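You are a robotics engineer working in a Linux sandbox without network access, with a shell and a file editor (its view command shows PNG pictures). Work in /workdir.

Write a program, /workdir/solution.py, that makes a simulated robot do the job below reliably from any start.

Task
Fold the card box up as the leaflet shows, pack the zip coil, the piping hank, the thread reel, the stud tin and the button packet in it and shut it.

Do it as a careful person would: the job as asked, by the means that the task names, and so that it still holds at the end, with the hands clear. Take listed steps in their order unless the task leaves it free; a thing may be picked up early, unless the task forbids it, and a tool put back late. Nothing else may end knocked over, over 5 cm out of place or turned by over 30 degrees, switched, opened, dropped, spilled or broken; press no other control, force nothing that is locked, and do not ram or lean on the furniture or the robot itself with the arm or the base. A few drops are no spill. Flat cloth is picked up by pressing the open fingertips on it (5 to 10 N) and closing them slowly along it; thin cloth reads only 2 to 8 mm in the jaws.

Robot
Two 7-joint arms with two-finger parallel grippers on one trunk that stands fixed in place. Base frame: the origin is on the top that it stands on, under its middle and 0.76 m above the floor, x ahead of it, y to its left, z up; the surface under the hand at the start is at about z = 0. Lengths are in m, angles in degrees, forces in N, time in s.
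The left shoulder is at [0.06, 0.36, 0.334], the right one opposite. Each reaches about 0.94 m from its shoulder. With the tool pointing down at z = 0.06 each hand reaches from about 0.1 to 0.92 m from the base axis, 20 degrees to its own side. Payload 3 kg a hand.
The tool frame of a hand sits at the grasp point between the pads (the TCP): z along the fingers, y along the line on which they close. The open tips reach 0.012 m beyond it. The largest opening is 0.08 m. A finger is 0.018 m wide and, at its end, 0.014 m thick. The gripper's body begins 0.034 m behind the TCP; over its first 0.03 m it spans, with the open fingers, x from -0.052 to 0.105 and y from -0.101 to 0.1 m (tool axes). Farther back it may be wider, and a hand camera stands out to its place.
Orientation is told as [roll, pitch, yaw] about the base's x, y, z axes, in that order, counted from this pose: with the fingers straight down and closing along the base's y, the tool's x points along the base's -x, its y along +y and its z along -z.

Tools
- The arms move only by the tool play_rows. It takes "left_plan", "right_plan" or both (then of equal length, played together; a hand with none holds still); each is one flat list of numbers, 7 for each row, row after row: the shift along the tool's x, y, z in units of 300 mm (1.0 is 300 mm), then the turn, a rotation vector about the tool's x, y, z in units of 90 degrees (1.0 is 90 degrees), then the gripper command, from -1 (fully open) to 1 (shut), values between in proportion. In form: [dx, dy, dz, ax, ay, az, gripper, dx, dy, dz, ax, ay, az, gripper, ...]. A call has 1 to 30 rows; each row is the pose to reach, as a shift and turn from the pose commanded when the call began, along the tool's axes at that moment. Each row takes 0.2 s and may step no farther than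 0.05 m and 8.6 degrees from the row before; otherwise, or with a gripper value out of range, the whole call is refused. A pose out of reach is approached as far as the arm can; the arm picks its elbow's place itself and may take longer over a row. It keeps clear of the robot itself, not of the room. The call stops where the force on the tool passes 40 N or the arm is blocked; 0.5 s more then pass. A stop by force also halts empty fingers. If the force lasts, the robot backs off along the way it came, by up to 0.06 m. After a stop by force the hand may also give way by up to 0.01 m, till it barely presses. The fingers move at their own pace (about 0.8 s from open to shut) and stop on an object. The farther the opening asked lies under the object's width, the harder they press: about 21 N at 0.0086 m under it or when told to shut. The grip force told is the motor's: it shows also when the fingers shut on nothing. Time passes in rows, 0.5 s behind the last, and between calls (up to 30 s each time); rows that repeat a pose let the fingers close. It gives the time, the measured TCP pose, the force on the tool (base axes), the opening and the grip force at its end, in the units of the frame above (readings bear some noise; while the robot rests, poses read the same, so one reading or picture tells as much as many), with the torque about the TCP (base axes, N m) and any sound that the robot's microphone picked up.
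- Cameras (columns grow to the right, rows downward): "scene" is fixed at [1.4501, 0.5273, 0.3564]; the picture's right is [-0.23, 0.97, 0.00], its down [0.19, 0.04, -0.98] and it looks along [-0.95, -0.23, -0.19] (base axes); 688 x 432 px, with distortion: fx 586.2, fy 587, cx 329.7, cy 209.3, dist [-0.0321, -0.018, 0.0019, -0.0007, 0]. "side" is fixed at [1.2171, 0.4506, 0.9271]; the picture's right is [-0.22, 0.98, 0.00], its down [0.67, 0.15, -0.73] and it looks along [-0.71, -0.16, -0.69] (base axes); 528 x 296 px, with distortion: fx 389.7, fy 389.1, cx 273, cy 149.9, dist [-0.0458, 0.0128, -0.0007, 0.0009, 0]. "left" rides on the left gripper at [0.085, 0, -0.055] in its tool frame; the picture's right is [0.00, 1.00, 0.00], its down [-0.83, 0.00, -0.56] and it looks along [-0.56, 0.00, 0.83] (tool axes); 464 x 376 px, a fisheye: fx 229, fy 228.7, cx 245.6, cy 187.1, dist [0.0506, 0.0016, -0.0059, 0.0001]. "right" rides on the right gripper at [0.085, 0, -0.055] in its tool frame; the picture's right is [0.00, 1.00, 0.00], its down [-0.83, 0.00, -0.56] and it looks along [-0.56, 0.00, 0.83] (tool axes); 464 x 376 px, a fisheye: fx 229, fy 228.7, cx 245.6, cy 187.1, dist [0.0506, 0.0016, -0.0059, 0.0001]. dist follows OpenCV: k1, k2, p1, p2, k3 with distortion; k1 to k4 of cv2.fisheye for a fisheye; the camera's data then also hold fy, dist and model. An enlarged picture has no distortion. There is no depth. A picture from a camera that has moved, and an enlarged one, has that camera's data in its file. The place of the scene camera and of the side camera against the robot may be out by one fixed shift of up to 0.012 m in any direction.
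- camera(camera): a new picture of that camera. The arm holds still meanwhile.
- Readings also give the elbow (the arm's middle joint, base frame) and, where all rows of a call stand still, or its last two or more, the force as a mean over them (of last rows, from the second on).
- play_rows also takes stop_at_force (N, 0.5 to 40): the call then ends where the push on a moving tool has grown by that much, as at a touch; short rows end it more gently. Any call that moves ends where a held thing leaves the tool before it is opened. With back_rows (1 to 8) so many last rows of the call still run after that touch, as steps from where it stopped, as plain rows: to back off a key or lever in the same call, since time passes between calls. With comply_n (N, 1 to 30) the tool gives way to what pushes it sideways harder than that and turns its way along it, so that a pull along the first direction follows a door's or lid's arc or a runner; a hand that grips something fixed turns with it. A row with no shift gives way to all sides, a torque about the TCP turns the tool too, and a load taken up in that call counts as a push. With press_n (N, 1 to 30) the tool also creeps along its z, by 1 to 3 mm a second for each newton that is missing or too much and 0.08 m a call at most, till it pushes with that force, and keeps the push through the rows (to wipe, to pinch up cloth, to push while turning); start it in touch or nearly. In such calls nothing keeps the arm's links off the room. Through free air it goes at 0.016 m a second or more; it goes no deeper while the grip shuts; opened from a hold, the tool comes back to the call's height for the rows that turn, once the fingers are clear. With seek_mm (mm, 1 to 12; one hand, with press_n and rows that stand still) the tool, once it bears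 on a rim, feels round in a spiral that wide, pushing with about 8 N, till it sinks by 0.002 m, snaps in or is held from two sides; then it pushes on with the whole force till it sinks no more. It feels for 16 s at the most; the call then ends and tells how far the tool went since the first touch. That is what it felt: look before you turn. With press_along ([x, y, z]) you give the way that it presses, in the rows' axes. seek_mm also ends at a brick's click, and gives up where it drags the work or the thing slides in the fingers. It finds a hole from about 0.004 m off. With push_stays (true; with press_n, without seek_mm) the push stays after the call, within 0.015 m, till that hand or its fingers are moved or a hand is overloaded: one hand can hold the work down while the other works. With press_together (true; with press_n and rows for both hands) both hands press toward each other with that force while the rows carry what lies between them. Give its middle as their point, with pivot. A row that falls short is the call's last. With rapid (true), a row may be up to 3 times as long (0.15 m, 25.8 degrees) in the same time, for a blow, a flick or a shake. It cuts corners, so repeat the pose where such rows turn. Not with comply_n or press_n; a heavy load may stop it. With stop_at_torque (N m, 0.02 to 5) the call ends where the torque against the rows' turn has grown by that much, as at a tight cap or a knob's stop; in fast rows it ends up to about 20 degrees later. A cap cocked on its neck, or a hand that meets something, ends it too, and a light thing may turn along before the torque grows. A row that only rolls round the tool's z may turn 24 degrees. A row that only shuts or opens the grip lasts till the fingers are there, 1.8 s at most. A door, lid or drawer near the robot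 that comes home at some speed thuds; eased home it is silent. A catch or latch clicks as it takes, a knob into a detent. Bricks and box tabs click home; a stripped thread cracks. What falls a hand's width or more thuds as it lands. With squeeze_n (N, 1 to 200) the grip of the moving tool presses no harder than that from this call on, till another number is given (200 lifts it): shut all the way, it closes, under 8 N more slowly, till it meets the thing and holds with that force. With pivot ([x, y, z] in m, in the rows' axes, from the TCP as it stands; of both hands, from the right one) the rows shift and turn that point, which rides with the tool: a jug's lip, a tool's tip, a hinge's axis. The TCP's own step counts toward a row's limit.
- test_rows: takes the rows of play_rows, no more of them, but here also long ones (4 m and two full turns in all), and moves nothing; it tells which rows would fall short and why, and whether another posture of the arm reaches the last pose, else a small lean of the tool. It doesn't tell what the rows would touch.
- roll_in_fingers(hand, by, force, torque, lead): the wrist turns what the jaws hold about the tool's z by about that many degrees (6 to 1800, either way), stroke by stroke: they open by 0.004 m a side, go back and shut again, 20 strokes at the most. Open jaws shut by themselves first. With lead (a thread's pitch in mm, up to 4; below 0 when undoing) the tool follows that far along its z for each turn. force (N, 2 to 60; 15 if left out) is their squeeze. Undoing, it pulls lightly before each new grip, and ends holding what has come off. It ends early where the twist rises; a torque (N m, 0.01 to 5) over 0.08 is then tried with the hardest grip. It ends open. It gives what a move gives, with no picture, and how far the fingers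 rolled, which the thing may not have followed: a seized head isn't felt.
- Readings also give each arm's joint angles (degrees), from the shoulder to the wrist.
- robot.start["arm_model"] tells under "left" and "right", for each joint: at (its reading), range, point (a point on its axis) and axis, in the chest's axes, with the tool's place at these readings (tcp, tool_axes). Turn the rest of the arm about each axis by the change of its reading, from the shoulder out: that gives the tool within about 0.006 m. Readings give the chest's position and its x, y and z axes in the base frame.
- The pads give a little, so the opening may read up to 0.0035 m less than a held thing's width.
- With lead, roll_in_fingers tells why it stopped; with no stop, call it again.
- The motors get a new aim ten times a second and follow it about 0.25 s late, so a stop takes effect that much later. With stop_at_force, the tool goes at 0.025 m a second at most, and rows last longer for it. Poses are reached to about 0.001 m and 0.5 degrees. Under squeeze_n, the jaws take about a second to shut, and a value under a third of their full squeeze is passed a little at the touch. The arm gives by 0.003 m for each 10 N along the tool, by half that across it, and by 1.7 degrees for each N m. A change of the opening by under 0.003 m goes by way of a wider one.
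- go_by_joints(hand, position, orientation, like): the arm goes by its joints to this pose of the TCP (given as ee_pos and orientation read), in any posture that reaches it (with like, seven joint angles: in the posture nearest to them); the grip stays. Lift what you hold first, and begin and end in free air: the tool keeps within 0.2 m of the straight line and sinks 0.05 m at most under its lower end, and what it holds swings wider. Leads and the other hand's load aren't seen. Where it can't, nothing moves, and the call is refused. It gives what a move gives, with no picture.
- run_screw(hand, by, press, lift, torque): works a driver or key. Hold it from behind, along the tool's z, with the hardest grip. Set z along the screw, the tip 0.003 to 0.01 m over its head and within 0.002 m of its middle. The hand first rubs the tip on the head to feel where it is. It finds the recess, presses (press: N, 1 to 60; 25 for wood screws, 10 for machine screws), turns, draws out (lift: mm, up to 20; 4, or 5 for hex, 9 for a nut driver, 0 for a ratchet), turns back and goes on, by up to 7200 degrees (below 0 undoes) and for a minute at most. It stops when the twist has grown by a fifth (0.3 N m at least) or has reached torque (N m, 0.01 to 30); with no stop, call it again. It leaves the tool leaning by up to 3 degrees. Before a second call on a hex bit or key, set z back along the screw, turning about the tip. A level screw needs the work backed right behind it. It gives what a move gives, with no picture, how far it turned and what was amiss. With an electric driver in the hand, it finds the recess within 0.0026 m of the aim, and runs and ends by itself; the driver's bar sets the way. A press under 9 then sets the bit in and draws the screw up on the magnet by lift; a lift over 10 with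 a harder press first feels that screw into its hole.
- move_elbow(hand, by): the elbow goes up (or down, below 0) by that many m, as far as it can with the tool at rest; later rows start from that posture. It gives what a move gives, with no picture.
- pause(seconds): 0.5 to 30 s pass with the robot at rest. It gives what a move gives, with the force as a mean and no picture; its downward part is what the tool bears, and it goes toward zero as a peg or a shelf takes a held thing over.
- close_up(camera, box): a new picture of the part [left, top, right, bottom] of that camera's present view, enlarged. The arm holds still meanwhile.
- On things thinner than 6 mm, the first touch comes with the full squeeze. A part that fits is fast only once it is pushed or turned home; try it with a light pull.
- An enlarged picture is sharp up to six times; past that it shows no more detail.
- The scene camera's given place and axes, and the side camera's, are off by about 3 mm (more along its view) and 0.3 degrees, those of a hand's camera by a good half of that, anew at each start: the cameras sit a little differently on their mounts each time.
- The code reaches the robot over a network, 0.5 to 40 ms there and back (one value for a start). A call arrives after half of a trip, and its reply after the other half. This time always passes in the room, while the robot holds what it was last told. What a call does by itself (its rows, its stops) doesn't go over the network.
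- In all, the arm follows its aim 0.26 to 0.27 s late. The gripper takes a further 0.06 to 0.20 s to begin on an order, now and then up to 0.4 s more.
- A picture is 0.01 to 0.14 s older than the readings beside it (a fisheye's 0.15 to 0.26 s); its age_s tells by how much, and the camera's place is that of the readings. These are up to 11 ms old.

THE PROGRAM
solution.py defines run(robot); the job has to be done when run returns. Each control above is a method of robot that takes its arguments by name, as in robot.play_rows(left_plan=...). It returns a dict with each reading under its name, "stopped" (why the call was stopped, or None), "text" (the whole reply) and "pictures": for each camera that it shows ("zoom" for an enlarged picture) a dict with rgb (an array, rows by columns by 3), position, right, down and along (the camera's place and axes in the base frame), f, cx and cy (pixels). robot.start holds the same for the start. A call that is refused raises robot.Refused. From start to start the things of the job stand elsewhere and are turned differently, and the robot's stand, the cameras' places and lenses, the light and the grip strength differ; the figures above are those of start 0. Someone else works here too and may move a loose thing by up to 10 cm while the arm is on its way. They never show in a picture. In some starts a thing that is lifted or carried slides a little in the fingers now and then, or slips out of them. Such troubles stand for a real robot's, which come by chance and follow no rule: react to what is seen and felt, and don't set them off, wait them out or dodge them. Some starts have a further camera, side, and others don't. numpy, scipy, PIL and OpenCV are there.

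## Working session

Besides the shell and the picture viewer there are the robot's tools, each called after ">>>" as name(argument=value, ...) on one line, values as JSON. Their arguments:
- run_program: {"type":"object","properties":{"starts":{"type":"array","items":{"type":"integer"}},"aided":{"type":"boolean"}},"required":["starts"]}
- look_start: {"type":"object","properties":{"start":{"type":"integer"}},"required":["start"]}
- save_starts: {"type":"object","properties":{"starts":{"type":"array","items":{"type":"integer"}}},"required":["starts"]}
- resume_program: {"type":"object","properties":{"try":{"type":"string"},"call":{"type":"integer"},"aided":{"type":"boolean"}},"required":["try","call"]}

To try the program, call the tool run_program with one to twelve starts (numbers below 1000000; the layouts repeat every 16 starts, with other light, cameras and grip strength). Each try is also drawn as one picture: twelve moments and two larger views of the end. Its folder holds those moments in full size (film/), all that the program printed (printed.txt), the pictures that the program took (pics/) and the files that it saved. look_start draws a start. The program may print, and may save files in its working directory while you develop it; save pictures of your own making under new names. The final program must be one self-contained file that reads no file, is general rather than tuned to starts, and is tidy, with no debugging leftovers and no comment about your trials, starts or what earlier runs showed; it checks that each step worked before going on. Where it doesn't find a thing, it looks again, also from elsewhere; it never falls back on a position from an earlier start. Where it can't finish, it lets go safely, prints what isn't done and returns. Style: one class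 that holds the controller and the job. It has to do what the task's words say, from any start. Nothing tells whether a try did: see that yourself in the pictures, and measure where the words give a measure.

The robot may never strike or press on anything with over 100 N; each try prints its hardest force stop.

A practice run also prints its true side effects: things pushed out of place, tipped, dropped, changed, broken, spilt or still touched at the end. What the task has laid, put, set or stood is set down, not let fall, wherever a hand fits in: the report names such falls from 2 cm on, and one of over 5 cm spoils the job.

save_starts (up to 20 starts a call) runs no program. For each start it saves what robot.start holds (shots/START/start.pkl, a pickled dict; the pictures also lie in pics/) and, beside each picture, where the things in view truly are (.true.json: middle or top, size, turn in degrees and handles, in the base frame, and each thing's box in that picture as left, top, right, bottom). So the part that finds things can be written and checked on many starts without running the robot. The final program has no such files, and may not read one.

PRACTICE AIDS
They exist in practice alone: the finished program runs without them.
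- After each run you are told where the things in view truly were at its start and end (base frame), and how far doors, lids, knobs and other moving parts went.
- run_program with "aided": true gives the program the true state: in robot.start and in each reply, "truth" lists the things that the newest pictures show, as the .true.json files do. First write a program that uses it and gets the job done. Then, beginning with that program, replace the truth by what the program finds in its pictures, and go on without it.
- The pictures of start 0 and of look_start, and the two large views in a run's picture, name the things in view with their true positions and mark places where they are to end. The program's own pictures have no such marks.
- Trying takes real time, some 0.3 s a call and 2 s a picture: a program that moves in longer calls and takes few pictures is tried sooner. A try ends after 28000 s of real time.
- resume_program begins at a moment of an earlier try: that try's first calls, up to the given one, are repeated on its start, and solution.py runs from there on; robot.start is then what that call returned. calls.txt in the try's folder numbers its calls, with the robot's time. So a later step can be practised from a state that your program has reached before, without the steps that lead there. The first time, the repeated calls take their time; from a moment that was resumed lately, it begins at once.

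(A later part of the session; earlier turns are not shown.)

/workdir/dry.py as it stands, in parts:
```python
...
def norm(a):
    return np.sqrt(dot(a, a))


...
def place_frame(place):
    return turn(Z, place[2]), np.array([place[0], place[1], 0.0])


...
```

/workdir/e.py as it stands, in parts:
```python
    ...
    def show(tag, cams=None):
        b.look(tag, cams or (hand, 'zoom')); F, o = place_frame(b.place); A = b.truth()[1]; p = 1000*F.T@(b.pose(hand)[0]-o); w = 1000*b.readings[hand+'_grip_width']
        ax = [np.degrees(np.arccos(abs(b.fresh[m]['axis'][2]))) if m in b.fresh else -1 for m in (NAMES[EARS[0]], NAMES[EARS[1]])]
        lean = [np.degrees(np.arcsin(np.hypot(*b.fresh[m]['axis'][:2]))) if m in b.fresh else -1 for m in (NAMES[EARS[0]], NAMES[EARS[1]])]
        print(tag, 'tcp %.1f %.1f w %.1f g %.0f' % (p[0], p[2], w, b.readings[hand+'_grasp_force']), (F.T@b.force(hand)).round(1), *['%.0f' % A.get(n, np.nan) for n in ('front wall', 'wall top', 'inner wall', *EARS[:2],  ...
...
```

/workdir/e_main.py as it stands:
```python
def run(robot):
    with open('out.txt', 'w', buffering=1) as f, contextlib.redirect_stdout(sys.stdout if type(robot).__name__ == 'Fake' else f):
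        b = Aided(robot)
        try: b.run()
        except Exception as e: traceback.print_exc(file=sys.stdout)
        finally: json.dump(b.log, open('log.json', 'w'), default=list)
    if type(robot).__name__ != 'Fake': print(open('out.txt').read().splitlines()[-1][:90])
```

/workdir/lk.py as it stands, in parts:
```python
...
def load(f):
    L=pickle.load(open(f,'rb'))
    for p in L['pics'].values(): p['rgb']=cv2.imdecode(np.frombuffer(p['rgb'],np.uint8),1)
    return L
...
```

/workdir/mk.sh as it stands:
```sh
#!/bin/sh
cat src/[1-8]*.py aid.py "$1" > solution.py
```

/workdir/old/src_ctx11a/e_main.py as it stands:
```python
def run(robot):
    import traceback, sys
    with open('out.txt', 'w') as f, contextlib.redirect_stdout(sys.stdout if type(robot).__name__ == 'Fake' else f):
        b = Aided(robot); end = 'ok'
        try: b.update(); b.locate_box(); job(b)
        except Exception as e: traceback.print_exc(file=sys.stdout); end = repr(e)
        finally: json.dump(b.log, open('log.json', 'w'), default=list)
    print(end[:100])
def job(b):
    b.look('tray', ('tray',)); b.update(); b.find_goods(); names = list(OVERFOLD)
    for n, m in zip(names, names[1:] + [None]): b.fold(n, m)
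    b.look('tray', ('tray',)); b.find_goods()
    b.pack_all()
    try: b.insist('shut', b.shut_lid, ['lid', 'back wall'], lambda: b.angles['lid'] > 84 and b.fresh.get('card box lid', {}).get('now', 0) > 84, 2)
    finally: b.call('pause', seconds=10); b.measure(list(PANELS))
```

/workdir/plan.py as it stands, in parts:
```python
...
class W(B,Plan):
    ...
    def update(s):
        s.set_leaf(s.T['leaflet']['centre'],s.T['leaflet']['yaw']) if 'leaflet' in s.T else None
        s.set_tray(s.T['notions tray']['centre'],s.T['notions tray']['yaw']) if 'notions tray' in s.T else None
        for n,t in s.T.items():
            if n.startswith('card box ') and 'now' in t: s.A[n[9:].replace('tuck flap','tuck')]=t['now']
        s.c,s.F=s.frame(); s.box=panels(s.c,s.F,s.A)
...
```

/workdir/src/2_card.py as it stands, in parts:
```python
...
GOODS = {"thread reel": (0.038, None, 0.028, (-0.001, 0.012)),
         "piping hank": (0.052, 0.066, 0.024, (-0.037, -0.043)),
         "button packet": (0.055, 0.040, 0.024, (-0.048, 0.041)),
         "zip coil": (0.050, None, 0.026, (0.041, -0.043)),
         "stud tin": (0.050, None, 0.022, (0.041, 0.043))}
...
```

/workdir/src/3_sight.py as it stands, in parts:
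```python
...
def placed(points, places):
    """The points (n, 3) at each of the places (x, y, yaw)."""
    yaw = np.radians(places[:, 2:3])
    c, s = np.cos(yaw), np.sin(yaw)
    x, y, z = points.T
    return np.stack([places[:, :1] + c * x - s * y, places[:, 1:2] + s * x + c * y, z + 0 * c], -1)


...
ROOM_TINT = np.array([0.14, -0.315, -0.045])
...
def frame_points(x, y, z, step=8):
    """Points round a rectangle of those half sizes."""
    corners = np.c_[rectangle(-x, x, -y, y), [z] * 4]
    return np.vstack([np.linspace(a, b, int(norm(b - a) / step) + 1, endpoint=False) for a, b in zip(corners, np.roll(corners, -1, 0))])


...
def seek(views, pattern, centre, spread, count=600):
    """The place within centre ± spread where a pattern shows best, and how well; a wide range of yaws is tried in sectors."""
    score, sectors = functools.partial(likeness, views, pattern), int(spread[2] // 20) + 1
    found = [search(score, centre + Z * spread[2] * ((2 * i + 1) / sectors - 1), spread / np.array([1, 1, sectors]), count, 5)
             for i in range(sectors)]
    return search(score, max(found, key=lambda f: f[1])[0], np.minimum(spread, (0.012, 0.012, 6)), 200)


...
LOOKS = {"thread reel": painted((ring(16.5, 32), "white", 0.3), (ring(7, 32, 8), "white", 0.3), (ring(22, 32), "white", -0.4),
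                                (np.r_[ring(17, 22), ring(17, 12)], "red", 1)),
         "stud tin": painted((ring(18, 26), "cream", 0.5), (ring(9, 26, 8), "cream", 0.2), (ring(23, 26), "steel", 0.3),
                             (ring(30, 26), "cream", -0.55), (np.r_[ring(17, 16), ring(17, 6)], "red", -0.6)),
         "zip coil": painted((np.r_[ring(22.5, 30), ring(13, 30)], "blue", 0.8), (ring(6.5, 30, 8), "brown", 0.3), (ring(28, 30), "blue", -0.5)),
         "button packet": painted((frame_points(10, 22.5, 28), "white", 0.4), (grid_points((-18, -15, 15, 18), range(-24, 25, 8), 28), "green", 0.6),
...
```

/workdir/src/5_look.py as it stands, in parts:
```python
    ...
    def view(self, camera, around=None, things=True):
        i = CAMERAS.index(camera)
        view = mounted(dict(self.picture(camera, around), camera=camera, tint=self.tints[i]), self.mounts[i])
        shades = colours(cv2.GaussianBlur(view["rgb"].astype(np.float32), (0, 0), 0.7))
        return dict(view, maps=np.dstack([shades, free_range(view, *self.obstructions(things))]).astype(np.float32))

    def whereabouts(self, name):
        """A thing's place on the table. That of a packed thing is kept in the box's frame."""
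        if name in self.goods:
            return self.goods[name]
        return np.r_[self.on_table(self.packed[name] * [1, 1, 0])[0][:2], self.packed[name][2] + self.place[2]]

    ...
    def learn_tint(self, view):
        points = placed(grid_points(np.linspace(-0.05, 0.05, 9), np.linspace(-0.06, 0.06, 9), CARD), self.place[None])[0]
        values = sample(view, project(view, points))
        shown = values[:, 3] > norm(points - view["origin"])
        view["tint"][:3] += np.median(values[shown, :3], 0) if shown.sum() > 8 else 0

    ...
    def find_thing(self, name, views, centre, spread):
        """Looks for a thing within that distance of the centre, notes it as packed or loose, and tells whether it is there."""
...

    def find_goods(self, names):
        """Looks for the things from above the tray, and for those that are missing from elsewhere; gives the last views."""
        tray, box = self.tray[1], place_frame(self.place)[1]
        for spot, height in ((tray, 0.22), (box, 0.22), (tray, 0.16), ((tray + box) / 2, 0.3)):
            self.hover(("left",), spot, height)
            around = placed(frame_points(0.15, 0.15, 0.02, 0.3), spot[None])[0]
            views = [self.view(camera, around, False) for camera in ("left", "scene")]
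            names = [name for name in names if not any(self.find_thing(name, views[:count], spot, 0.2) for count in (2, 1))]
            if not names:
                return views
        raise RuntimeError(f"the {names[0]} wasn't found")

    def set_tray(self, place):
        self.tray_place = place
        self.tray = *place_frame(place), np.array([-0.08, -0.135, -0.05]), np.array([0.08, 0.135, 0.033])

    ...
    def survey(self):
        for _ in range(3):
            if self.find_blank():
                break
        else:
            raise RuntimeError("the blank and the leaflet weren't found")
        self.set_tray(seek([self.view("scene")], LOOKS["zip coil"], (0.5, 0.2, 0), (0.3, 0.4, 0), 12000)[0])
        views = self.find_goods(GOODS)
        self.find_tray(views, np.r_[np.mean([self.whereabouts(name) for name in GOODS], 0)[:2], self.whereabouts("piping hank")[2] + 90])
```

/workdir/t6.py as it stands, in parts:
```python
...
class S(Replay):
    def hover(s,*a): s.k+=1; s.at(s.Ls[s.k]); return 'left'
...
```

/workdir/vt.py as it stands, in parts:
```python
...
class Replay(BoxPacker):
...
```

```bash
cd /workdir; cat lk.py; ls runs/074_start53; cat t6.py; sed -n 225,339p src/3_sight.py; cat aid.py
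```

```text
import sys,pickle,glob,cv2,numpy as np
def load(f):
    L=pickle.load(open(f,'rb'))
    for p in L['pics'].values(): p['rgb']=cv2.imdecode(np.frombuffer(p['rgb'],np.uint8),1)
    return L
def tile(ims,cols,h=380):
    ims=[cv2.resize(i,(int(i.shape[1]*h/i.shape[0]),h),interpolation=cv2.INTER_AREA) for i in ims]; w=max(i.shape[1] for i in ims)
    ims=[np.pad(i,((0,2),(0,w-i.shape[1]+2),(0,0))) for i in ims]; ims+=[ims[0]*0]*(-len(ims)%cols)
    return np.vstack([np.hstack(ims[i:i+cols]) for i in range(0,len(ims),cols)])
if __name__=='__main__':
    run=sys.argv[1]
    if len(sys.argv)==2:
        for f in sorted(glob.glob(f'runs/{run}/look*.pkl')):
            L=pickle.load(open(f,'rb')); print(f[-7:-4],L['tag'][:22],','.join(L['pics']),end=' | ')
    else:
        cols=int(sys.argv[2]); h=int(sys.argv[3]); ims=[]
        for a in sys.argv[4:]:
            n,c=a.split(':'); im=load(f'runs/{run}/look{int(n):03d}.pkl')['pics'][c]['rgb'].copy(); cv2.putText(im,a,(5,20),0,.6,(255,255,0),2); ims.append(im)
        cv2.imwrite('w/m.png',tile(ims,cols,h)[...,::-1])
calls.txt
film
film.png
log.json
look001.pkl
look002.pkl
look003.pkl
look004.pkl
look005.pkl
look006.pkl
look007.pkl
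look008.pkl
look009.pkl
look010.pkl
look011.pkl
look012.pkl
look013.pkl
look014.pkl
out.txt
pics
printed.txt
solution.py
exec(open('t3.py').read().split('for run')[0])
EDGE=[.448,.49,.45,.44,.44,.437,.50,.442,.44,.44,.435,.525,.43,.485,.447,.45]
class S(Replay):
    def hover(s,*a): s.k+=1; s.at(s.Ls[s.k]); return 'left'
    def picture(s,c,around):
        if c=='scene' and around is None: s.readings=s.Ls[0]['readings'] if s.k==1 else s.L['readings']; return s.Ls[0]['pics']['scene'] if 'scene' in s.Ls[0]['pics'] and s.k==1 else s.Ls[5]['pics']['scene']
        if c=='scene' and s.k==5: return s.Ls[1]['pics']['zoom']
        return super().picture(c,around)
for run in sorted(glob.glob('runs/07[23]*'))[int(sys.argv[1])::2]:
    Ls=[lk.load(f'{run}/look{n:03d}.pkl') for n in range(1,7)]; b=S(Ls[0]); b.Ls=Ls; b.k=1
    for L in Ls: b.at(L)
    t0=time.process_time(); i=int(run.split('start')[1])
    try: b.survey()
    except Exception as e: print(i,repr(e)); continue
    place,A=truth(Ls[2]); t=b.T.get('leaflet'); yaw=lambda R:np.degrees(np.arctan2(R[1,0],R[0,0])); T=b.T['notions tray']
    print(i,'box',(b.place-place)*[1000,1000,1],'%.2f'%b.quality[0],'edge %.0f'%((b.table_edge-EDGE[i%16])*1000),'leaf',np.r_[turn(Z,-t['yaw'])[:2]@(b.leaflet[1]-t['centre'])*1000,(yaw(b.leaflet[0])-t['yaw']+180)%360-180] if t else '','tray',err(np.r_[b.tray[1][:2],yaw(b.tray[0])],np.r_[T['centre'][:2],T['yaw']]),'goods %.1f'%max(norm(err(b.goods[n],tru(b.T,n),n)[:2]) for n in GOODS),'%.0fs'%(time.process_time()-t0))
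            state[i] = scan_panel(views, state, name, doubts[i])
    return fit_card(views, state, np.minimum(doubts, 12), mounts, play, (0.003, 0.002, 0.0012, 0.0012))


def overlap(views, points, places):
    """How well the points of a card at each of the places fall on card in the pictures."""
    points, score = placed(points, places), 0
    for view in views:
        values = sample(view, project(view, points))
        score += np.where(values[..., 3] > norm(points - view["origin"]), cardness(values) - 0.75, 0).mean(1)
    return score


def card_surface(angles):
    """Points on the panels, most of them a little inside their edges."""
    rotations, shifts = card_poses(np.array([[0, 0, 0] + [angles[name] for name in ORDER[1:]]]))
    inside = EDGE_FRAME[::3, :, 0] - EDGE_FRAME[::3, :, 2] * np.resize([0.004, 0.004, 0.014], len(EDGE_FRAME[::3]))[:, None]
    return shifts[0, EDGE_PANEL[::3]] + dot(rotations[0, EDGE_PANEL[::3]], inside[:, None])


# Colours as they differ from the flat card's, and how much they vary.
PAINTS = {"card": (0, 0, 0, 0.4, 0.14, 0.1), "table": (0.1, -0.29, -0.02, 0.4, 0.07, 0.04), "paper": (0.35, -0.39, -0.09, 0.4, 0.08, 0.04),
          "white": (0.58, -0.41, -0.09, 0.22, 0.06, 0.08), "cream": (0.54, -0.325, -0.05, 0.22, 0.055, 0.08),
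          "cord": (0.39, -0.41, -0.1, 0.4, 0.07, 0.08), "steel": (-0.05, -0.33, -0.05, 0.35, 0.08, 0.08),
          "red": (-1.1, 0.48, -1, 0.6, 0.35, 0.45), "blue": (-0.45, -0.88, -0.28, 0.5, 0.22, 0.2),
          "green": (-0.6, -0.38, 0.55, 0.8, 0.22, 0.3), "brown": (-0.1, -0.05, -0.03, 0.6, 0.14, 0.12)}
ROOM_TINT = np.array([0.14, -0.315, -0.045])


def ring(radius, z, count=16):
    around = np.linspace(0, 2 * np.pi, count, endpoint=False)
    return np.c_[radius * np.cos(around), radius * np.sin(around), np.full(count, z)]


def frame_points(x, y, z, step=8):
    """Points round a rectangle of those half sizes."""
    corners = np.c_[rectangle(-x, x, -y, y), [z] * 4]
    return np.vstack([np.linspace(a, b, int(norm(b - a) / step) + 1, endpoint=False) for a, b in zip(corners, np.roll(corners, -1, 0))])


def grid_points(xs, ys, z):
    return np.array([(x, y, z) for x in xs for y in ys], float)


def painted(*parts, distrust=0.6):
    """A pattern to look for. Each part has points (mm), their paint and a weight, negative where that paint must not be.

    `distrust` is how much such points count against the pattern while they are out of sight.
    """
    points, paints, weights = (np.concatenate(column) for column in zip(*[
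        (points / 1000, np.tile(PAINTS[paint], (len(points), 1)), np.full(len(points), weight / len(points))) for points, paint, weight in parts]))
    return points, paints, weights, distrust * (weights < 0)


def likeness(views, pattern, places):
    """How well the views show a pattern at each of the places: about 1 at best."""
    (points, paints, weights, unseen), score = pattern, 0
    points = placed(points, places)
    for view in views:
        values = sample(view, project(view, points))
        misfit = (values[..., :3] - paints[:, :3]) / paints[:, 3:]
        score += np.where(values[..., 3] > norm(points - view["origin"]), np.exp(-dot(misfit, misfit) / 2), unseen) @ weights
    return score / len(views)


def seek(views, pattern, centre, spread, count=600):
    """The place within centre ± spread where a pattern shows best, and how well; a wide range of yaws is tried in sectors."""
    score, sectors = functools.partial(likeness, views, pattern), int(spread[2] // 20) + 1
    found = [search(score, centre + Z * spread[2] * ((2 * i + 1) / sectors - 1), spread / np.array([1, 1, sectors]), count, 5)
             for i in range(sectors)]
    return search(score, max(found, key=lambda f: f[1])[0], np.minimum(spread, (0.012, 0.012, 6)), 200)


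def blank_pattern():
    rim, outward = 1000 * EDGE_FRAME[EDGE_CUT][::2, :, 0], EDGE_FRAME[EDGE_CUT][::2, :, 2]
    depths = np.resize([4, 12, 30], len(rim))[:, None]
    return painted((rim - depths * outward, "card", 1), (rim + depths * outward, "card", -1), distrust=0.1)


def leaflet_pattern():
    """The leaflet's margins, from the middle of its foot; it leans back by 30 degrees, and the table shows in front of it."""
    def sheet(across, up):
        return grid_points(across, up, 0) @ turn(X, 60).T

    across, up = np.linspace(-200, 200, 15), np.linspace(20, 280, 8)
    return painted((sheet(across, (4, 14)), "paper", 0.5), (sheet((-206, -196, 196, 206), up), "paper", 0.3),
                   (sheet(across[::2], up), "paper", 0.2), (grid_points(across, (-6, -16, -40), 0), "paper", -0.5),
                   (sheet((-230, -216, 216, 230), up[:5]), "paper", -0.3), distrust=0.1)


BLANK, LEAFLET = blank_pattern(), leaflet_pattern()
TABLE_EDGE = painted((grid_points(range(-200, 201, 20), (-3, -8, -16), 0), "table", 1),
                     (grid_points(range(-200, 201, 20), (3, 8, 16), 0), "table", -1), distrust=0.05)
# The things stand with the line on which the jaws close along y.
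LOOKS = {"thread reel": painted((ring(16.5, 32), "white", 0.3), (ring(7, 32, 8), "white", 0.3), (ring(22, 32), "white", -0.4),
                                (np.r_[ring(17, 22), ring(17, 12)], "red", 1)),
         "stud tin": painted((ring(18, 26), "cream", 0.5), (ring(9, 26, 8), "cream", 0.2), (ring(23, 26), "steel", 0.3),
                             (ring(30, 26), "cream", -0.55), (np.r_[ring(17, 16), ring(17, 6)], "red", -0.6)),
         "zip coil": painted((np.r_[ring(22.5, 30), ring(13, 30)], "blue", 0.8), (ring(6.5, 30, 8), "brown", 0.3), (ring(28, 30), "blue", -0.5)),
         "button packet": painted((frame_points(10, 22.5, 28), "white", 0.4), (grid_points((-18, -15, 15, 18), range(-24, 25, 8), 28), "green", 0.6),
                                  (frame_points(23, 30.5, 28), "green", -0.3), (frame_points(26, 33, 28), "white", -0.35)),
         "piping hank": painted((np.r_[frame_points(25, 22, 28, 3), grid_points(range(-18, 19, 3), (0,), 28)], "cord", 0.7),
                                (grid_points((-30.5, 30.5), range(-21, 22, 6), 25), "brown", 0.5),
                                (frame_points(37, 29, 27), "brown", -0.2), (frame_points(31, 30, 28), "cord", -0.4))}
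TRAY_RIM = frame_points(78, 133, 12, 11) / 1000


def rim_contrast(views, places):
    """How much the tray's rim at each of the places stands out from the shade on either side of it."""
    points, score = placed(np.vstack([TRAY_RIM + k * np.sign(TRAY_RIM) * (np.abs(TRAY_RIM) > [0.0779, 0.1329, 1]) - abs(k) * Z
                                      for k in (0, 0.004, -0.004)]), places), 0
    for view in views:
        top, outer, inner = np.split(sample(view, project(view, points)), 3, 1)
        score += (np.clip(top - outer, 0, 0.3) + np.clip(top - inner, 0, 0.3))[..., 0].mean(1)
    return score

import json, time, pickle, traceback, sys
np.set_printoptions(suppress=True)
NAMES = {n: 'card box ' + n.replace('wing', 'lid wing').replace('tuck', 'lid flap') for n in PANELS}
class Aided(BoxPacker):
    def __init__(s, robot):
        s.T = {}; s.fresh = {}; s.pics = {}; s.n = 0; s.log = []; s.calls = 0; s.t0 = time.process_time(); super().__init__(robot); s.note(robot.start)
    def note(s, r):
        s.log.append({k: v for k, v in r.items() if k.startswith(('left_', 'right_')) or k == 'time'})
        tr = r.get('truth')
        for t in (tr['things'] if isinstance(tr, dict) else tr or []): s.T[t['name']] = t; s.fresh[t['name']] = t
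        for l in r.get('text', '').split('\n'):
            if 'out of reach' in l or 'heard' in l and l != 'heard: click': print('!!', l[:170])
        if r.get('stopped') and 'changed by as much' not in r['stopped']: print('STOP #%d' % s.calls, r['stopped'][:85])
    def call(s, control, **k):
        if control not in ('camera', 'close_up'): s.fresh = {}; s.pics = {}
        s.calls += 1
        try: r = super().call(control, **k)
        except s.robot.Refused as e: print('REF', end=' '); s.log.append(dict(refused=k, now={h: s.readings[h+'_joint angles'] for h in HANDS}, text=str(e))); raise
        s.note(r); s.log[-1]['call'] = control; s.log[-1]['like'] = k.get('like')
        if control in ('camera', 'close_up'): s.pics.update(r.get('pictures', {}))
        return r
    def truth(s):
        if 'card box' not in s.fresh: return s.place, {}
        b = s.T['card box']; yaw = b['yaw']-90; ref = s.place[2]
        A = {n: s.fresh[m]['now'] for n in PANELS for m in (NAMES[n],) if m in s.fresh and 'now' in s.fresh[m]}
        return np.array([*b['centre'][:2], (yaw-ref+180) % 360-180+ref]), A
    def save(s, tag, place=None, angles=None):
        s.n += 1
        pics = {k: dict(v, rgb=cv2.imencode('.png', v['rgb'])[1].tobytes()) for k, v in s.pics.items()}
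        if pics: pickle.dump(dict(tag=tag, pics=pics, truth=s.fresh, place=s.place if place is None else place, angles=dict(angles or s.angles), mounts=s.mounts, play=s.mount_play, tints=s.tints, locked=s.locked, goods=s.goods, packed=s.packed, tray=s.tray, leaflet=s.leaflet, foot=s.leaflet_foot, edge=s.table_edge,
            readings={k: v for k, v in s.readings.items() if k.startswith(('left_', 'right_', 'time'))}), open('look%03d.pkl' % s.n, 'wb'))
    def state(s, A=None): return ' '.join('%s:%.0f' % (''.join(w[0] for w in n.split()).upper() if ' ' in n else n, a) for n, a in (A or s.angles).items() if abs(a) > 1)
    def track(s, views, names=()):
        place, angles = s.place, dict(s.angles); ok = super().track(views, names); s.save('measure ' + ','.join(names), place, angles)
        P, A = s.truth(); bad = {n: a for n, a in A.items() if abs(a - s.angles[n]) > 5}; e = (s.place - P) * [1000, 1000, 1]
        if names or bad or not ok or np.abs(e).max() > 3.5 or place_span(place, s.place) > .006:
            print('   L%d #%d t=%.0f' % (s.n, s.calls, s.readings['time']), 'q%.2f' % s.quality[0], '' if ok else 'LOST', s.state() if names else '', s.place.round(3), 'moved %.0f' % (1000*place_span(place, s.place)), *(['ERR', e.round()] if np.abs(e).max() > 3.5 else []), *(['TRUE', s.state(bad) or bad] if bad else []), *(['UNSEEN', s.unseen] if s.unseen else []))
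        return ok
    def find_thing(s, name, views, centre, spread):
        ok = super().find_thing(name, views, centre, spread); t = s.fresh.get(name)
        if spread < .1 or not ok: s.save('thing ' + name)
        e = 1000*norm(s.whereabouts(name)[:2] - t['centre'][:2]) if t and ok else -1
        if not ok or e > 3.5 or s.score < .45: print('   L%d' % s.n, name, ok, 'score %.2f err %.0f' % (s.score, e), 'packed' * (name in s.packed))
        return ok
    def survey(s):
        super().survey(); s.save('survey'); t = s.T.get('notions tray', {})
        print('survey', s.place.round(3), s.truth()[0].round(3), 'q%.2f' % s.quality[0], 'edge %.3f' % s.table_edge, 'tray', s.tray[1].round(3), t.get('centre'), 'leaf', s.leaflet[1].round(3), 'cpu=%.0f' % (time.process_time()-s.t0))
    def peak(s, plan, cams=None):
        h = plan['hand']; F = place_frame(s.place)[0].T
        for c in cams or (h, 'scene'): s.picture(c, placed(card_rim(s.angles), s.place[None])[0])
        s.save('peak'); P, A = s.truth()
        print('   L%d peak F' % s.n, (F@s.force(h)).round(1), 'H', (F@s.force(OTHER[h])).round(1), 'w', s.readings[h+'_grip_width'], s.state(A) if A else '', (P - s.place).round(3))
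    def take(s, hand, *a, **k):
        w = super().take(hand, *a, **k)
        if w > .03 and w < .07 or w < .001: print('   grip', w)
        return w
    def stage(s, *a, **k):
        p = super().stage(*a, **k); ori = lambda R: Rotation.from_matrix(R@DOWN).as_euler('xyz', degrees=True).round()
        print('  #%d %s works, clear %.3f' % (s.calls, p['hand'], p['clear']), ori(p['work']['poses'][1][1]), *(('hold', p['hold']['poses'][1][0].round(3), ori(p['hold']['poses'][1][1])) if p['hold'] else ())); return p
    def slide_box(s, way): print('  slide', way[0].round(3), '->', way[-1].round(3), 'room %.3f' % s.room_for_box(way, card_rim(s.angles)).min(), 'cpu=%.0f' % (time.process_time()-s.t0)); super().slide_box(way)
```

```bash
cd /workdir; python3 lk.py 074_start53; python3 lk.py 074_start51 | cut -c1-600; timeout 60 python3 lk.py 074_start53 3 380 1:left 1:zoom 5:left 9:left 13:left 13:zoom
```

```text
001 thing button packet left,zoom | 002 thing button packet left,zoom | 003 thing stud tin left,zoom | 004 thing stud tin left,zoom | 005 thing button packet left,zoom | 006 thing button packet left,zoom | 007 thing stud tin left,zoom | 008 thing stud tin left,zoom | 009 thing button packet left,zoom | 010 thing button packet left,zoom | 011 thing stud tin left,zoom | 012 thing stud tin left,zoom | 013 thing stud tin left,zoom | 014 thing stud tin left,zoom | 001 thing button packet left,zoom | 002 thing button packet left,zoom | 003 thing button packet left,zoom | 004 thing button packet left,zoom | 005 thing button packet left,zoom | 006 thing button packet left,zoom | 007 survey left,zoom | 008 measure  zoom,left,right | 009 measure  zoom,left,right | 010 measure  zoom,left,right | 011 measure  zoom,left,right | 012 measure  zoom,left,right | 013 measure left side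,left right,zoom | 014 measure left side,left zoom,left,right | 015 measure  zoom,left,right | 016 measure  zoom,left,right | 017 measure  zoom,left,right | 018 measure right side,rig l
```

View /workdir/w/m.png

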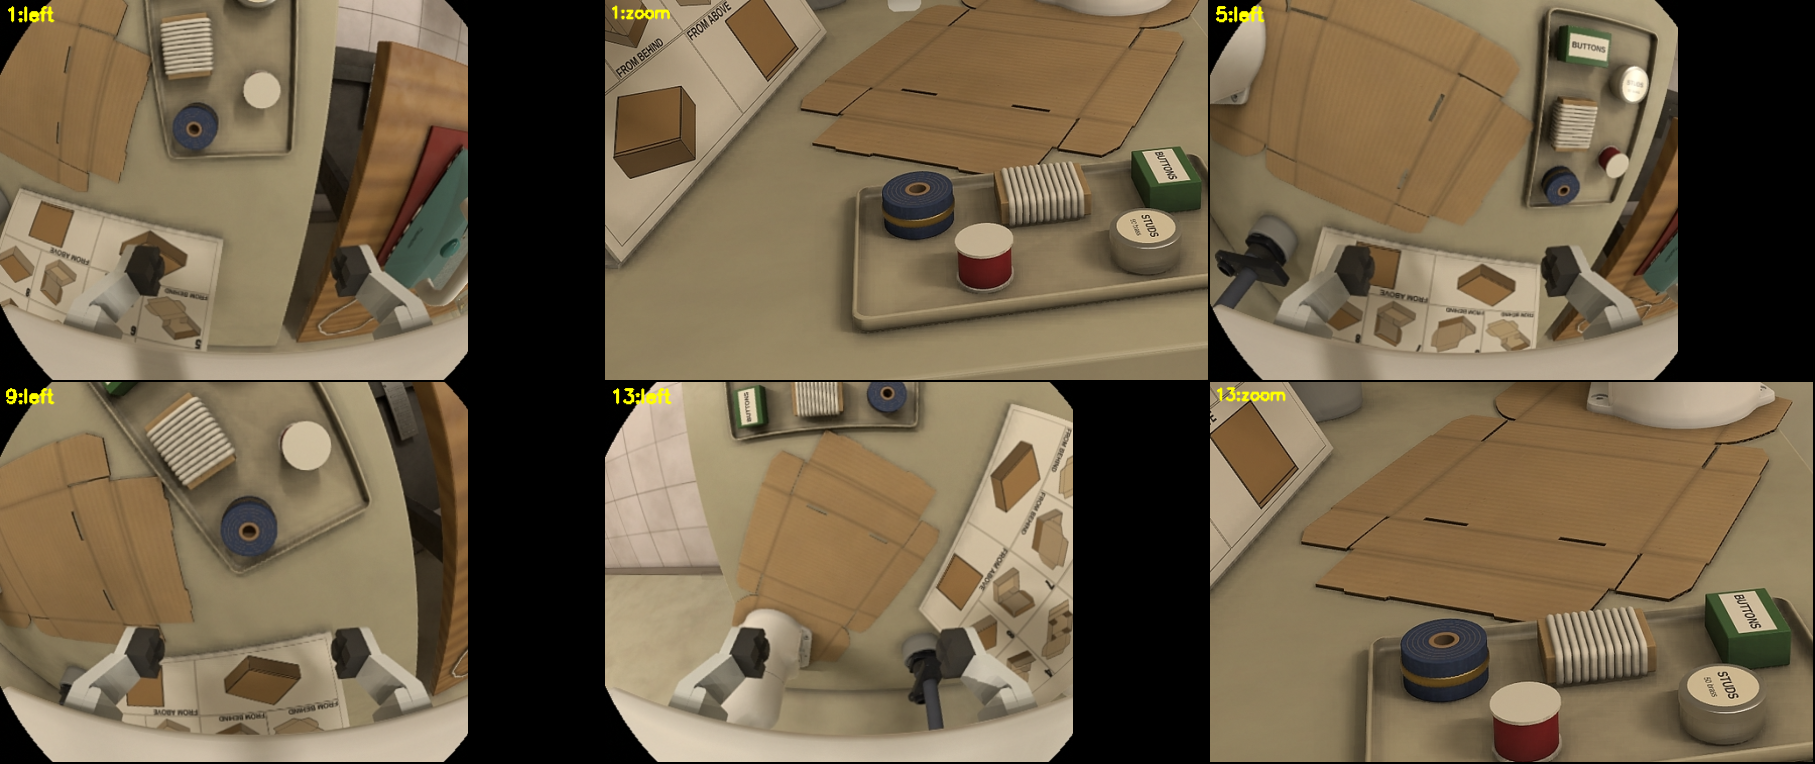

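```bash
cd /workdir; python3 - <<'E'
p='src/5_look.py'; s=open(p).read()
s=s.replace("""            around = placed(frame_points(0.15, 0.15, 0.02, 0.3), spot[None])[0]
            views = [self.view(camera, around, False) for camera in ("left", "scene")]
            names = [name for name in names if not any(self.find_thing(name, views[:count], spot, 0.2) for count in (2, 1))]
""","""            around = placed(frame_points(0.17, 0.17, 0.02, 0.3), spot[None])[0]
            views = [self.view(camera, around, False) for camera in ("left", "scene")]
            names = [name for name in names if not any(self.find_thing(name, some, spot, 0.2) for some in (views, views[:1], views[1:]))]
""")
s=s.replace("""        self.set_tray(seek([self.view("scene")], LOOKS["zip coil"], (0.5, 0.2, 0), (0.3, 0.4, 0), 12000)[0])
""","""        scene = self.view("scene")
        coil = seek([scene], LOOKS["zip coil"], (0.5, 0.2, 0), (0.3, 0.4, 0), 12000)[0]
        self.set_tray(np.mean([coil, *(self.whereabouts(name) for name in GOODS if self.find_thing(name, [scene], coil, 0.22))], 0) * [1, 1, 0])
""")
open(p,'w').write(s)
E
cat t5.py; cat t3.py | head -30; cat fake.py | head -80
```

```text
exec(open('vt.py').read())
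import json
for i in range(16):
    st=pickle.load(open(f'shots/{i}/start.pkl','rb')); T={}
    for f in glob.glob(f'shots/{i}/pics/*.true.json'): T.update({t['name']:t for t in json.load(open(f))['things']})
    b=Replay(dict(readings=st)); b.picture=lambda c,a:st['pictures'][c]; t0=time.process_time()
    v=b.view('scene'); v['tint'][:3]=np.median(v['maps'][...,:3],(0,1))-ROOM_TINT
    p,sc=seek([v],BLANK,(.3,.2,0),(.25,.3,180),1000); t=T['card box']
    print(i,'blank',(p-[*t['centre'][:2],t['yaw']-90])*[1000,1000,1],'%.2f'%sc,end=' ')
    p,sc=seek([v],LEAFLET,(.35,0,180),(.25,.25,70),2000); t=T.get('leaflet')
    print('leaf',(p-[*(t['centre']-turn(Z,t['yaw'])@Y*.0965)[:2],t['yaw']%360])*[1000,1000,1] if t else p,'%.2f'%sc,end=' ')
    for n in ('zip coil','button packet'):
        p,sc=seek([v],LOOKS[n],(.5,.2,0),(.25,.35,90*bool(GOODS[n][1])),4000); print(n,(p[:2]-T[n]['centre'][:2])*1000 if n in T else p,'%.2f'%sc,end=' ')
    print('%.1fs'%(time.process_time()-t0))
exec(open('vt.py').read())
import json
def tru(T,n):
    t=T[n]; return np.r_[t['centre'][:2],t['yaw']+(90 if (t['size'][0]-GOODS[n][0])**2 < (t['size'][1]-GOODS[n][0])**2 else 0)]
def err(p,q,n=None): d=(p-q)*[1000,1000,1]; d[2]=0 if n and not GOODS[n][1] else (d[2]+90)%180-90; return d
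for run in sorted(glob.glob('runs/07[23]*')):
    b=calibrate(run); V={}
    for n,c in ((2,'zoom'),(6,'left')):
        L=lk.load(f'{run}/look{n:03d}.pkl'); b.at(L); V[c]=b.all(False)[0]
    print(run[-2:],end=' '); t=time.process_time(); P={}
    for n in GOODS:
        q=tru(b.T,n); p,sc=seek(list(V.values()),LOOKS[n],np.r_[q[:2]+[.03,-.02],0],(.15,.15,90*bool(GOODS[n][1])),4000); P[n]=p
        e=err(p,q,n); print(n[:3],'%.0f %.0f %.0f'%(*(turn(Z,-q[2])[:2,:2]@e[:2]),e[2]),'%.2f %.2f |'%tuple(likeness([v],LOOKS[n],p[None])[0] for v in V.values()),end=' ')
    T=b.T['notions tray']; q=np.r_[T['centre'][:2],T['yaw']]
    c=np.r_[np.mean([p[:2] for p in P.values()],0),P['piping hank'][2]+90]
    p,sc=search(functools.partial(rim_contrast,list(V.values())),c,(.02,.02,2.5),4000); print('tray',err(c,q),err(p,q),'%.2f'%sc,'%.1fs'%(time.process_time()-t))
"""python3 fake.py N : dry-runs solution.py (kinematics only)"""
import pickle,json,glob,sys,time,numpy as np
import dry as S
from dry import Rotation as Rot
def o2R(o): return Rot.from_euler('xyz',o,degrees=True).as_matrix()@S.DOWN
class Fake:
    class Refused(Exception): pass
    def __init__(s,i):
        s.start=pickle.load(open(f'shots/{i}/start.pkl','rb')); T={}
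        for f in glob.glob(f'shots/{i}/pics/*.true.json'):
            for t in json.load(open(f))['things']: T[t['name']]=t
        s.start['truth']=list(T.values()); s.st={k:v for k,v in s.start.items() if k not in ('truth','pictures')}; s.st['stopped']=None; s.st['text']=''; s.n=0
    def go_by_joints(s,hand,position,orientation,like=None):
        s.st['time']+=1.2+np.abs(np.array(like)-s.st[hand+'_joint angles']).max()/45
        s.st.update({hand+'_ee_pos':position,hand+'_orientation':orientation,hand+'_joint angles':like}); return dict(s.st)
    def play_rows(s,**k):
        for h in S.HANDS:
            if h+'_plan' not in k: continue
            rows=np.array(k[h+'_plan']).reshape(-1,7); assert 0<len(rows)<=30 and np.isfinite(rows).all() and np.abs(rows[:,6]).max()<=1
            d=np.diff(np.vstack([np.zeros(7),rows]),axis=0); assert np.linalg.norm(d[:,:3],axis=1).max()*.3<=.05 and np.linalg.norm(d[:,3:6],axis=1).max()*90<=8.6,'step too long'
            p=np.array(s.st[h+'_ee_pos']); R=o2R(s.st[h+'_orientation']); q=np.radians(S.SIGNS[h]*s.st[h+'_joint angles']+S.OFFSETS)[None]
            for r in rows:
                P=p+R@r[:3]*.3; Q=R@Rot.from_rotvec(r[3:6]*np.pi/2).as_matrix(); q,e=S.follow(h,q,P[None],Q[None])
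            if e>.002 or (q<S.LIMITS[h][0]).any() or (q>S.LIMITS[h][1]).any(): print('FAKE out of reach',h,e,np.degrees(q).round())
            w=(1-rows[-1,6])*.04; w=.074 if abs(w-.066)<1e-6 else max(w,.009 if k.get('squeeze_n')==24 else .003)
            s.st.update({h+'_ee_pos':P.tolist(),h+'_orientation':Rot.from_matrix(Q@S.DOWN).as_euler('xyz',degrees=True).tolist(),h+'_joint angles':S.SIGNS[h]*(np.degrees(q[0])-S.OFFSETS),h+'_grip_width':w})
        s.st['time']+=len(rows)*.2+.5; return dict(s.st,text='heard: click')
    def camera(s,**k): return dict(s.st)
    close_up=pause=camera
A=S.Aided
EDGE=[.439,.485,.44,.436,.437,.437,.50,.44,.44,.433,.436,.535,.44,.49,.435,.44]
def survey(s):
    T=s.T; b=T['card box']; s.place=np.array([*b['centre'][:2],(b['yaw']-90+180)%360-180]); s.table_edge=EDGE[int(sys.argv[1])%16]
    t=T['leaflet']; frame,origin=S.place_frame(np.r_[(t['centre']-S.turn(S.Z,t['yaw'])@S.Y*.094)[:2],t['yaw']])
    s.leaflet = frame @ S.turn(S.X, 60), origin, np.array([-0.21, 0, -0.004]), np.array([0.21, 0.305, 0.004]); s.leaflet_foot = frame, origin, np.array([-0.21, 0, -1]), np.array([0.21, 0.19, 1])
    t=T['piping hank']; s.set_tray(np.r_[T['notions tray']['centre'][:2] if 'notions tray' in T else (t['centre']+S.turn(S.Z,t['yaw'])@[.036,0,0])[:2],t['yaw']])
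    s.goods={n:np.r_[T[n]['centre'][:2],T[n]['yaw']+90] for n in S.GOODS}
A.survey=survey; A.peak=lambda s,*a:None; A.push=lambda s,*a,**k:True; A.view=lambda s,*a,**k:None; A.holds=lambda s,n:True
def find_thing(s,name,views,centre,spread):
    if spread==.025 and name in s.goods: del s.goods[name]; s.packed[name]=np.r_[S.GOODS[name][3],0]
    return True
A.find_thing=find_thing
def measure(s,names=(),hands=None):
    if not names: return
    if hands: s.angles[names[0]]=8; return
    if 'side' in ' '.join(names) and len(names)==1:
        for e in S.EARS:
            if e.split()[0]==names[0].split()[0]: s.angles[e]=-35
    if 'back ear' in ' '.join(names): s.angles[names[0]]=90
    print('   t=%.0f cpu=%.0f'%(s.readings['time'],time.process_time()-s.t0),s.place.round(3))
A.measure=measure
if __name__=='__main__':
    S.FULL=len(sys.argv)>2; S.run(Fake(int(sys.argv[1])))
```

```bash
cd /workdir; cat > t10.py <<'E'
exec(open('vt.py').read())
import json
for i in range(int(sys.argv[1]),16,2):
    st=pickle.load(open(f'shots/{i}/start.pkl','rb')); T={}
    for f in glob.glob(f'shots/{i}/pics/*.true.json'): T.update({t['name']:t for t in json.load(open(f))['things']})
    b=Replay(dict(readings=st)); b.picture=lambda c,a:st['pictures'][c]; t0=time.process_time()
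    v=b.view('scene'); v['tint'][:3]=np.median(v['maps'][...,:3],(0,1))-ROOM_TINT
    t=T['card box']; b.place=np.r_[t['centre'][:2],t['yaw']-90]; b.learn_tint(v)
    coil=seek([v], LOOKS["zip coil"], (0.5, 0.2, 0), (0.3, 0.4, 0), 12000)[0]
    print(i,end=' ')
    for n in GOODS:
        ok=b.find_thing(n,[v],coil,.22); print(n[:4],'%.2f'%b.score,'%.0f'%(1000*norm(b.whereabouts(n)[:2]-T[n]['centre'][:2])) if ok and n in T else '-',end=' | ')
    print('%.1fs'%(time.process_time()-t0))
E
cat vt.py | head -20; ./mk.sh e_main.py; (timeout 200 python3 t10.py 0 > w/a0.txt 2>&1 & timeout 200 python3 t10.py 1 > w/a1.txt 2>&1; wait); cat w/a0.txt w/a1.txt
```

```text
# offline vision bench
import sys,glob,pickle,time,os
os.environ['OMP_NUM_THREADS']=os.environ['OPENBLAS_NUM_THREADS']='1'
import lk
exec(''.join(open(f).read() for f in sorted(glob.glob('src/[1-8]*.py'))))
cv2.setNumThreads(1); DRIFT=float(os.environ.get('DRIFT',3e-4))
np.set_printoptions(suppress=True,precision=1,linewidth=200)
NAMES = {n: 'card box ' + n.replace('wing', 'lid wing').replace('tuck', 'lid flap') for n in PANELS}
SHORT={n:''.join(w[0] for w in n.split()).upper() if ' ' in n else n for n in PANELS}
def truth(L):
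    T=L['truth']
    if 'card box' not in T: return None,{}
    b=T['card box']; yaw=b['yaw']-90; ref=L['place'][2]; yaw=(yaw-ref+180)%360-180+ref
    A={n:T[m]['now'] for n,m in NAMES.items() if m in T and 'now' in T[m]}
    F=panel_frames({**L['angles'],**A}); P=[np.zeros(2)]; Q=[b['centre'][:2]]
    for n in A:
        if 'wing' in n or 'ear' in n or any(p not in A for p in lineage(n)[1:-1]): continue
        P.append(crease(n,{**L['angles'],**A})[0][:2]); Q.append(T[NAMES[n]]['pivot'][:2])
    P,Q=np.array(P),np.array(Q); P=P@turn(Z,yaw)[:2,:2].T; p,q=P-P.mean(0),Q-Q.mean(0)
    d=(p[:,0]*q[:,1]-p[:,1]*q[:,0]).sum()/((p*p).sum()+.003); 
0 thre 0.86 18 | pipi 0.80 11 | butt 0.41 - | zip  0.53 - | stud 0.55 12 | 11.4s
2 thre 0.97 10 | pipi 0.93 8 | butt 0.74 11 | zip  0.86 10 | stud 0.85 11 | 4.6s
4 thre 0.97 5 | pipi 0.83 3 | butt 0.67 4 | zip  0.84 3 | stud 0.81 4 | 4.5s
6 thre 0.79 13 | pipi 0.67 10 | butt 0.45 - | zip  0.65 11 | stud 0.55 86 | 4.8s
8 thre 1.03 5 | pipi 0.92 3 | butt 0.69 6 | zip  0.82 4 | stud 0.76 6 | 5.1s
10 thre 1.04 13 | pipi 0.74 7 | butt 0.37 - | zip  0.54 - | stud 0.69 13 | 3.9s
12 thre 0.91 8 | pipi 0.84 7 | butt 0.66 9 | zip  0.68 9 | stud 0.82 8 | 5.9s
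14 thre 1.11 11 | pipi 0.97 12 | butt 0.66 13 | zip  0.66 12 | stud 0.67 11 | 3.8s
1 thre 1.03 3 | pipi 0.84 7 | butt 0.66 4 | zip  0.69 3 | stud 0.77 4 | 11.5s
3 thre 0.90 8 | pipi 0.73 12 | butt 0.62 8 | zip  0.62 10 | stud 0.67 7 | 4.4s
5 thre 0.90 12 | pipi 0.94 7 | butt 0.69 14 | zip  0.71 13 | stud 0.64 14 | 4.6s
7 thre 0.92 6 | pipi 0.99 12 | butt 0.66 5 | zip  0.79 7 | stud 0.84 4 | 5.0s
9 thre 0.70 1 | pipi 0.56 6 | butt 0.45 - | zip  0.71 1 | stud 0.60 82 | 4.8s
11 thre 1.04 13 | pipi 0.82 10 | butt 0.44 - | zip  0.78 12 | stud 0.78 13 | 4.0s
13 thre 0.98 4 | pipi 0.98 5 | butt 0.68 4 | zip  0.80 4 | stud 0.79 4 | 5.7s
15 thre 1.06 3 | pipi 0.90 2 | butt 0.65 6 | zip  0.68 3 | stud 0.62 7 | 3.8s
```

```bash
cd /workdir; python3 - <<'E'
p='src/5_look.py'; s=open(p).read()
a=s.index("    def find_goods"); b=s.index("    def set_tray")
s=s[:a]+'''    def look_over(self, names, spot, height):
        """Looks for the things round a spot of the table; gives the views and the things that they don't show."""
        self.hover(("left",), spot, height)
        around = placed(frame_points(0.17, 0.17, 0.02, 0.3), spot[None])[0]
        views = [self.view(camera, around, False) for camera in ("left", "scene")]
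        return views, [name for name in names if not any(self.find_thing(name, views[:count], spot, 0.2) for count in (2, 1))]

    def find_goods(self, names):
        """Looks for the things from above the tray, and for those that are missing from elsewhere; gives the tray's views."""
        tray, box = self.tray[1], place_frame(self.place)[1]
        views, names = self.look_over(names, tray, 0.22)
        spots = [(self.whereabouts(name) * [1, 1, 0], 0.17) for name in names] + [(box, 0.22), (tray, 0.16), ((tray + box) / 2, 0.3)]
        while names and spots:
            names = self.look_over(names, *spots.pop(0))[1]
        if names:
            raise RuntimeError(f"the {names[0]} wasn't found")
        return views

'''+s[b:]
s=s.replace("""        self.set_tray(np.mean([coil, *(self.whereabouts(name) for name in GOODS if self.find_thing(name, [scene], coil, 0.22))], 0) * [1, 1, 0])
""","""        self.goods = {name: seek([scene], LOOKS[name], coil, (0.22, 0.22, 90 * bool(GOODS[name][1])), 8000)[0] for name in GOODS}
        self.set_tray(np.mean(list(self.goods.values()), 0) * [1, 1, 0])
""")
open(p,'w').write(s)
E
./mk.sh e_main.py; cat e_main.py; (timeout 280 python3 t6.py 0 > w/a0.txt 2>&1 & timeout 280 python3 t6.py 1 > w/a1.txt 2>&1; wait); cat w/a0.txt w/a1.txt
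```

```text
def run(robot):
    with open('out.txt', 'w', buffering=1) as f, contextlib.redirect_stdout(sys.stdout if type(robot).__name__ == 'Fake' else f):
        b = Aided(robot)
        try: b.run()
        except Exception as e: traceback.print_exc(file=sys.stdout)
        finally: json.dump(b.log, open('log.json', 'w'), default=list)
    if type(robot).__name__ != 'Fake': print(open('out.txt').read().splitlines()[-1][:90])
16 box [-1.6  0.3 -0.2] 0.55 edge -10 leaf [ 10.5 -95.2   0.3] tray [ 1.  -0.3 -0.4] goods 2.6 19s
18 box [-0.7 -0.7  0.2] 0.59 edge -10 leaf [  6.7 -93.4   0.5] tray [1.4 0.5 0.6] goods 1.3 16s
20 box [-0.4 -0.7  0.1] 0.54 edge -6 leaf [  0.2 -94.6   0.2] tray [-0.5 -1.1 -0.4] goods 2.2 18s
23 box [-1.2  0.5 -0. ] 0.53 edge -0 leaf [  6.2 -91.9   0.3] tray [-1.1  1.1 -0.2] goods 1.5 20s
25 box [-1.1 -0.3 -0.1] 0.67 edge -7 leaf [  5.  -91.7  -0.3] tray [-10.4  -0.1   0.3] goods 3.4 19s
27 box [-0.4 -1.1 -0. ] 0.63 edge 14 leaf [  4.7 -90.6  -0. ] tray [ 0.7 -0.7 -0.1] goods 2.3 16s
32 box [-0.   0.  -0.1] 0.49 edge -9 leaf [ -0.6 -94.4   0.3] tray [ 3.2 -0.1 -0.1] goods 3.0 18s
34 box [-0.1 -1.3  0. ] 0.58 edge -11 leaf [ -1.1 -91.3  -0.2] tray [ 0.9 -1.1  0.2] goods 2.2 17s
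37 box [-0.2  0.6 -0.1] 0.59 edge 5 leaf [ -0.2 -95.1  -0.8] tray [-0.1  0.8 -0.1] goods 2.2 17s
40 box [-0.1  0.3 -0.1] 0.64 edge 2 leaf [  1.2 -93.   -0.3] tray [-0.2  1.2 -0.5] goods 1.1 17s
44 box [ 0.1  0.4 -0.2] 0.56 edge 13 leaf [ -1.7 -91.5   0.9] tray [-0.2  0.5  0.5] goods 2.2 17s
46 box [-0.6  0.6 -0.1] 0.67 edge -12 leaf [ -6.9 -93.   -1.1] tray [-0.4  2.1  0.1] goods 1.8 17s
17 box [-0.8 -0.6 -0.1] 0.64 edge -2 leaf [ -0.2 -94.8  -0.1] tray [1.5 0.  0.1] goods 2.1 18s
19 box [-1.8 -1.8 -0.2] 0.51 edge -4 leaf [  8.6 -91.7  -0.4] tray [-0.3 -0.9  0.7] goods 2.9 16s
21 box [-1.5 -0.6 -0.2] 0.59 edge -3 leaf [  1.4 -96.9  -0.3] tray [ 0.4 -1.2 -0.3] goods 3.9 18s
24 box [ 0.1 -0.2  0.1] 0.63 edge -5 leaf  tray [ 0.7  1.3 -0.5] goods 1.8 21s
26 box [-0.3 -0.7  0.1] 0.63 edge -0 leaf [ -0.5 -96.    0.2] tray [2.6 1.3 0.1] goods 1.5 19s
29 box [-0.3  2.2  0.1] 0.62 edge 9 leaf [  0.4 -94.    0.4] tray [-0.2  3.6 -0. ] goods 5.6 17s
33 box [-0.9 -1.1  0. ] 0.59 edge -7 leaf [ -0.8 -96.2  -0.1] tray [-0.6 -0.9  0.2] goods 3.4 18s
36 box [ 0.4 -0.4  0.1] 0.47 edge -1 leaf [ -0.6 -96.3   0.3] tray [ 1.6  0.2 -0.4] goods 2.2 21s
39 box [-0.5 -2.2  0.1] 0.50 edge -4 leaf [  7.6 -90.1   0.5] tray [ 0.5 -1.   0.1] goods 3.3 16s
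42 box [-0.2  0.2 -0. ] 0.62 edge 3 leaf [ -7.4 -92.    0.4] tray [ 3.   1.6 -0. ] goods 2.2 16s
45 box [-0.7  1.   0. ] 0.61 edge 3 leaf [-13.9 -93.2  -1.3] tray [1.3 2.4 0.3] goods 5.1 17s
47 box [-1.4 -0.4 -0.2] 0.65 edge -10 leaf  tray [ 0.5 -1.5  0.3] goods 6.1 15s
```

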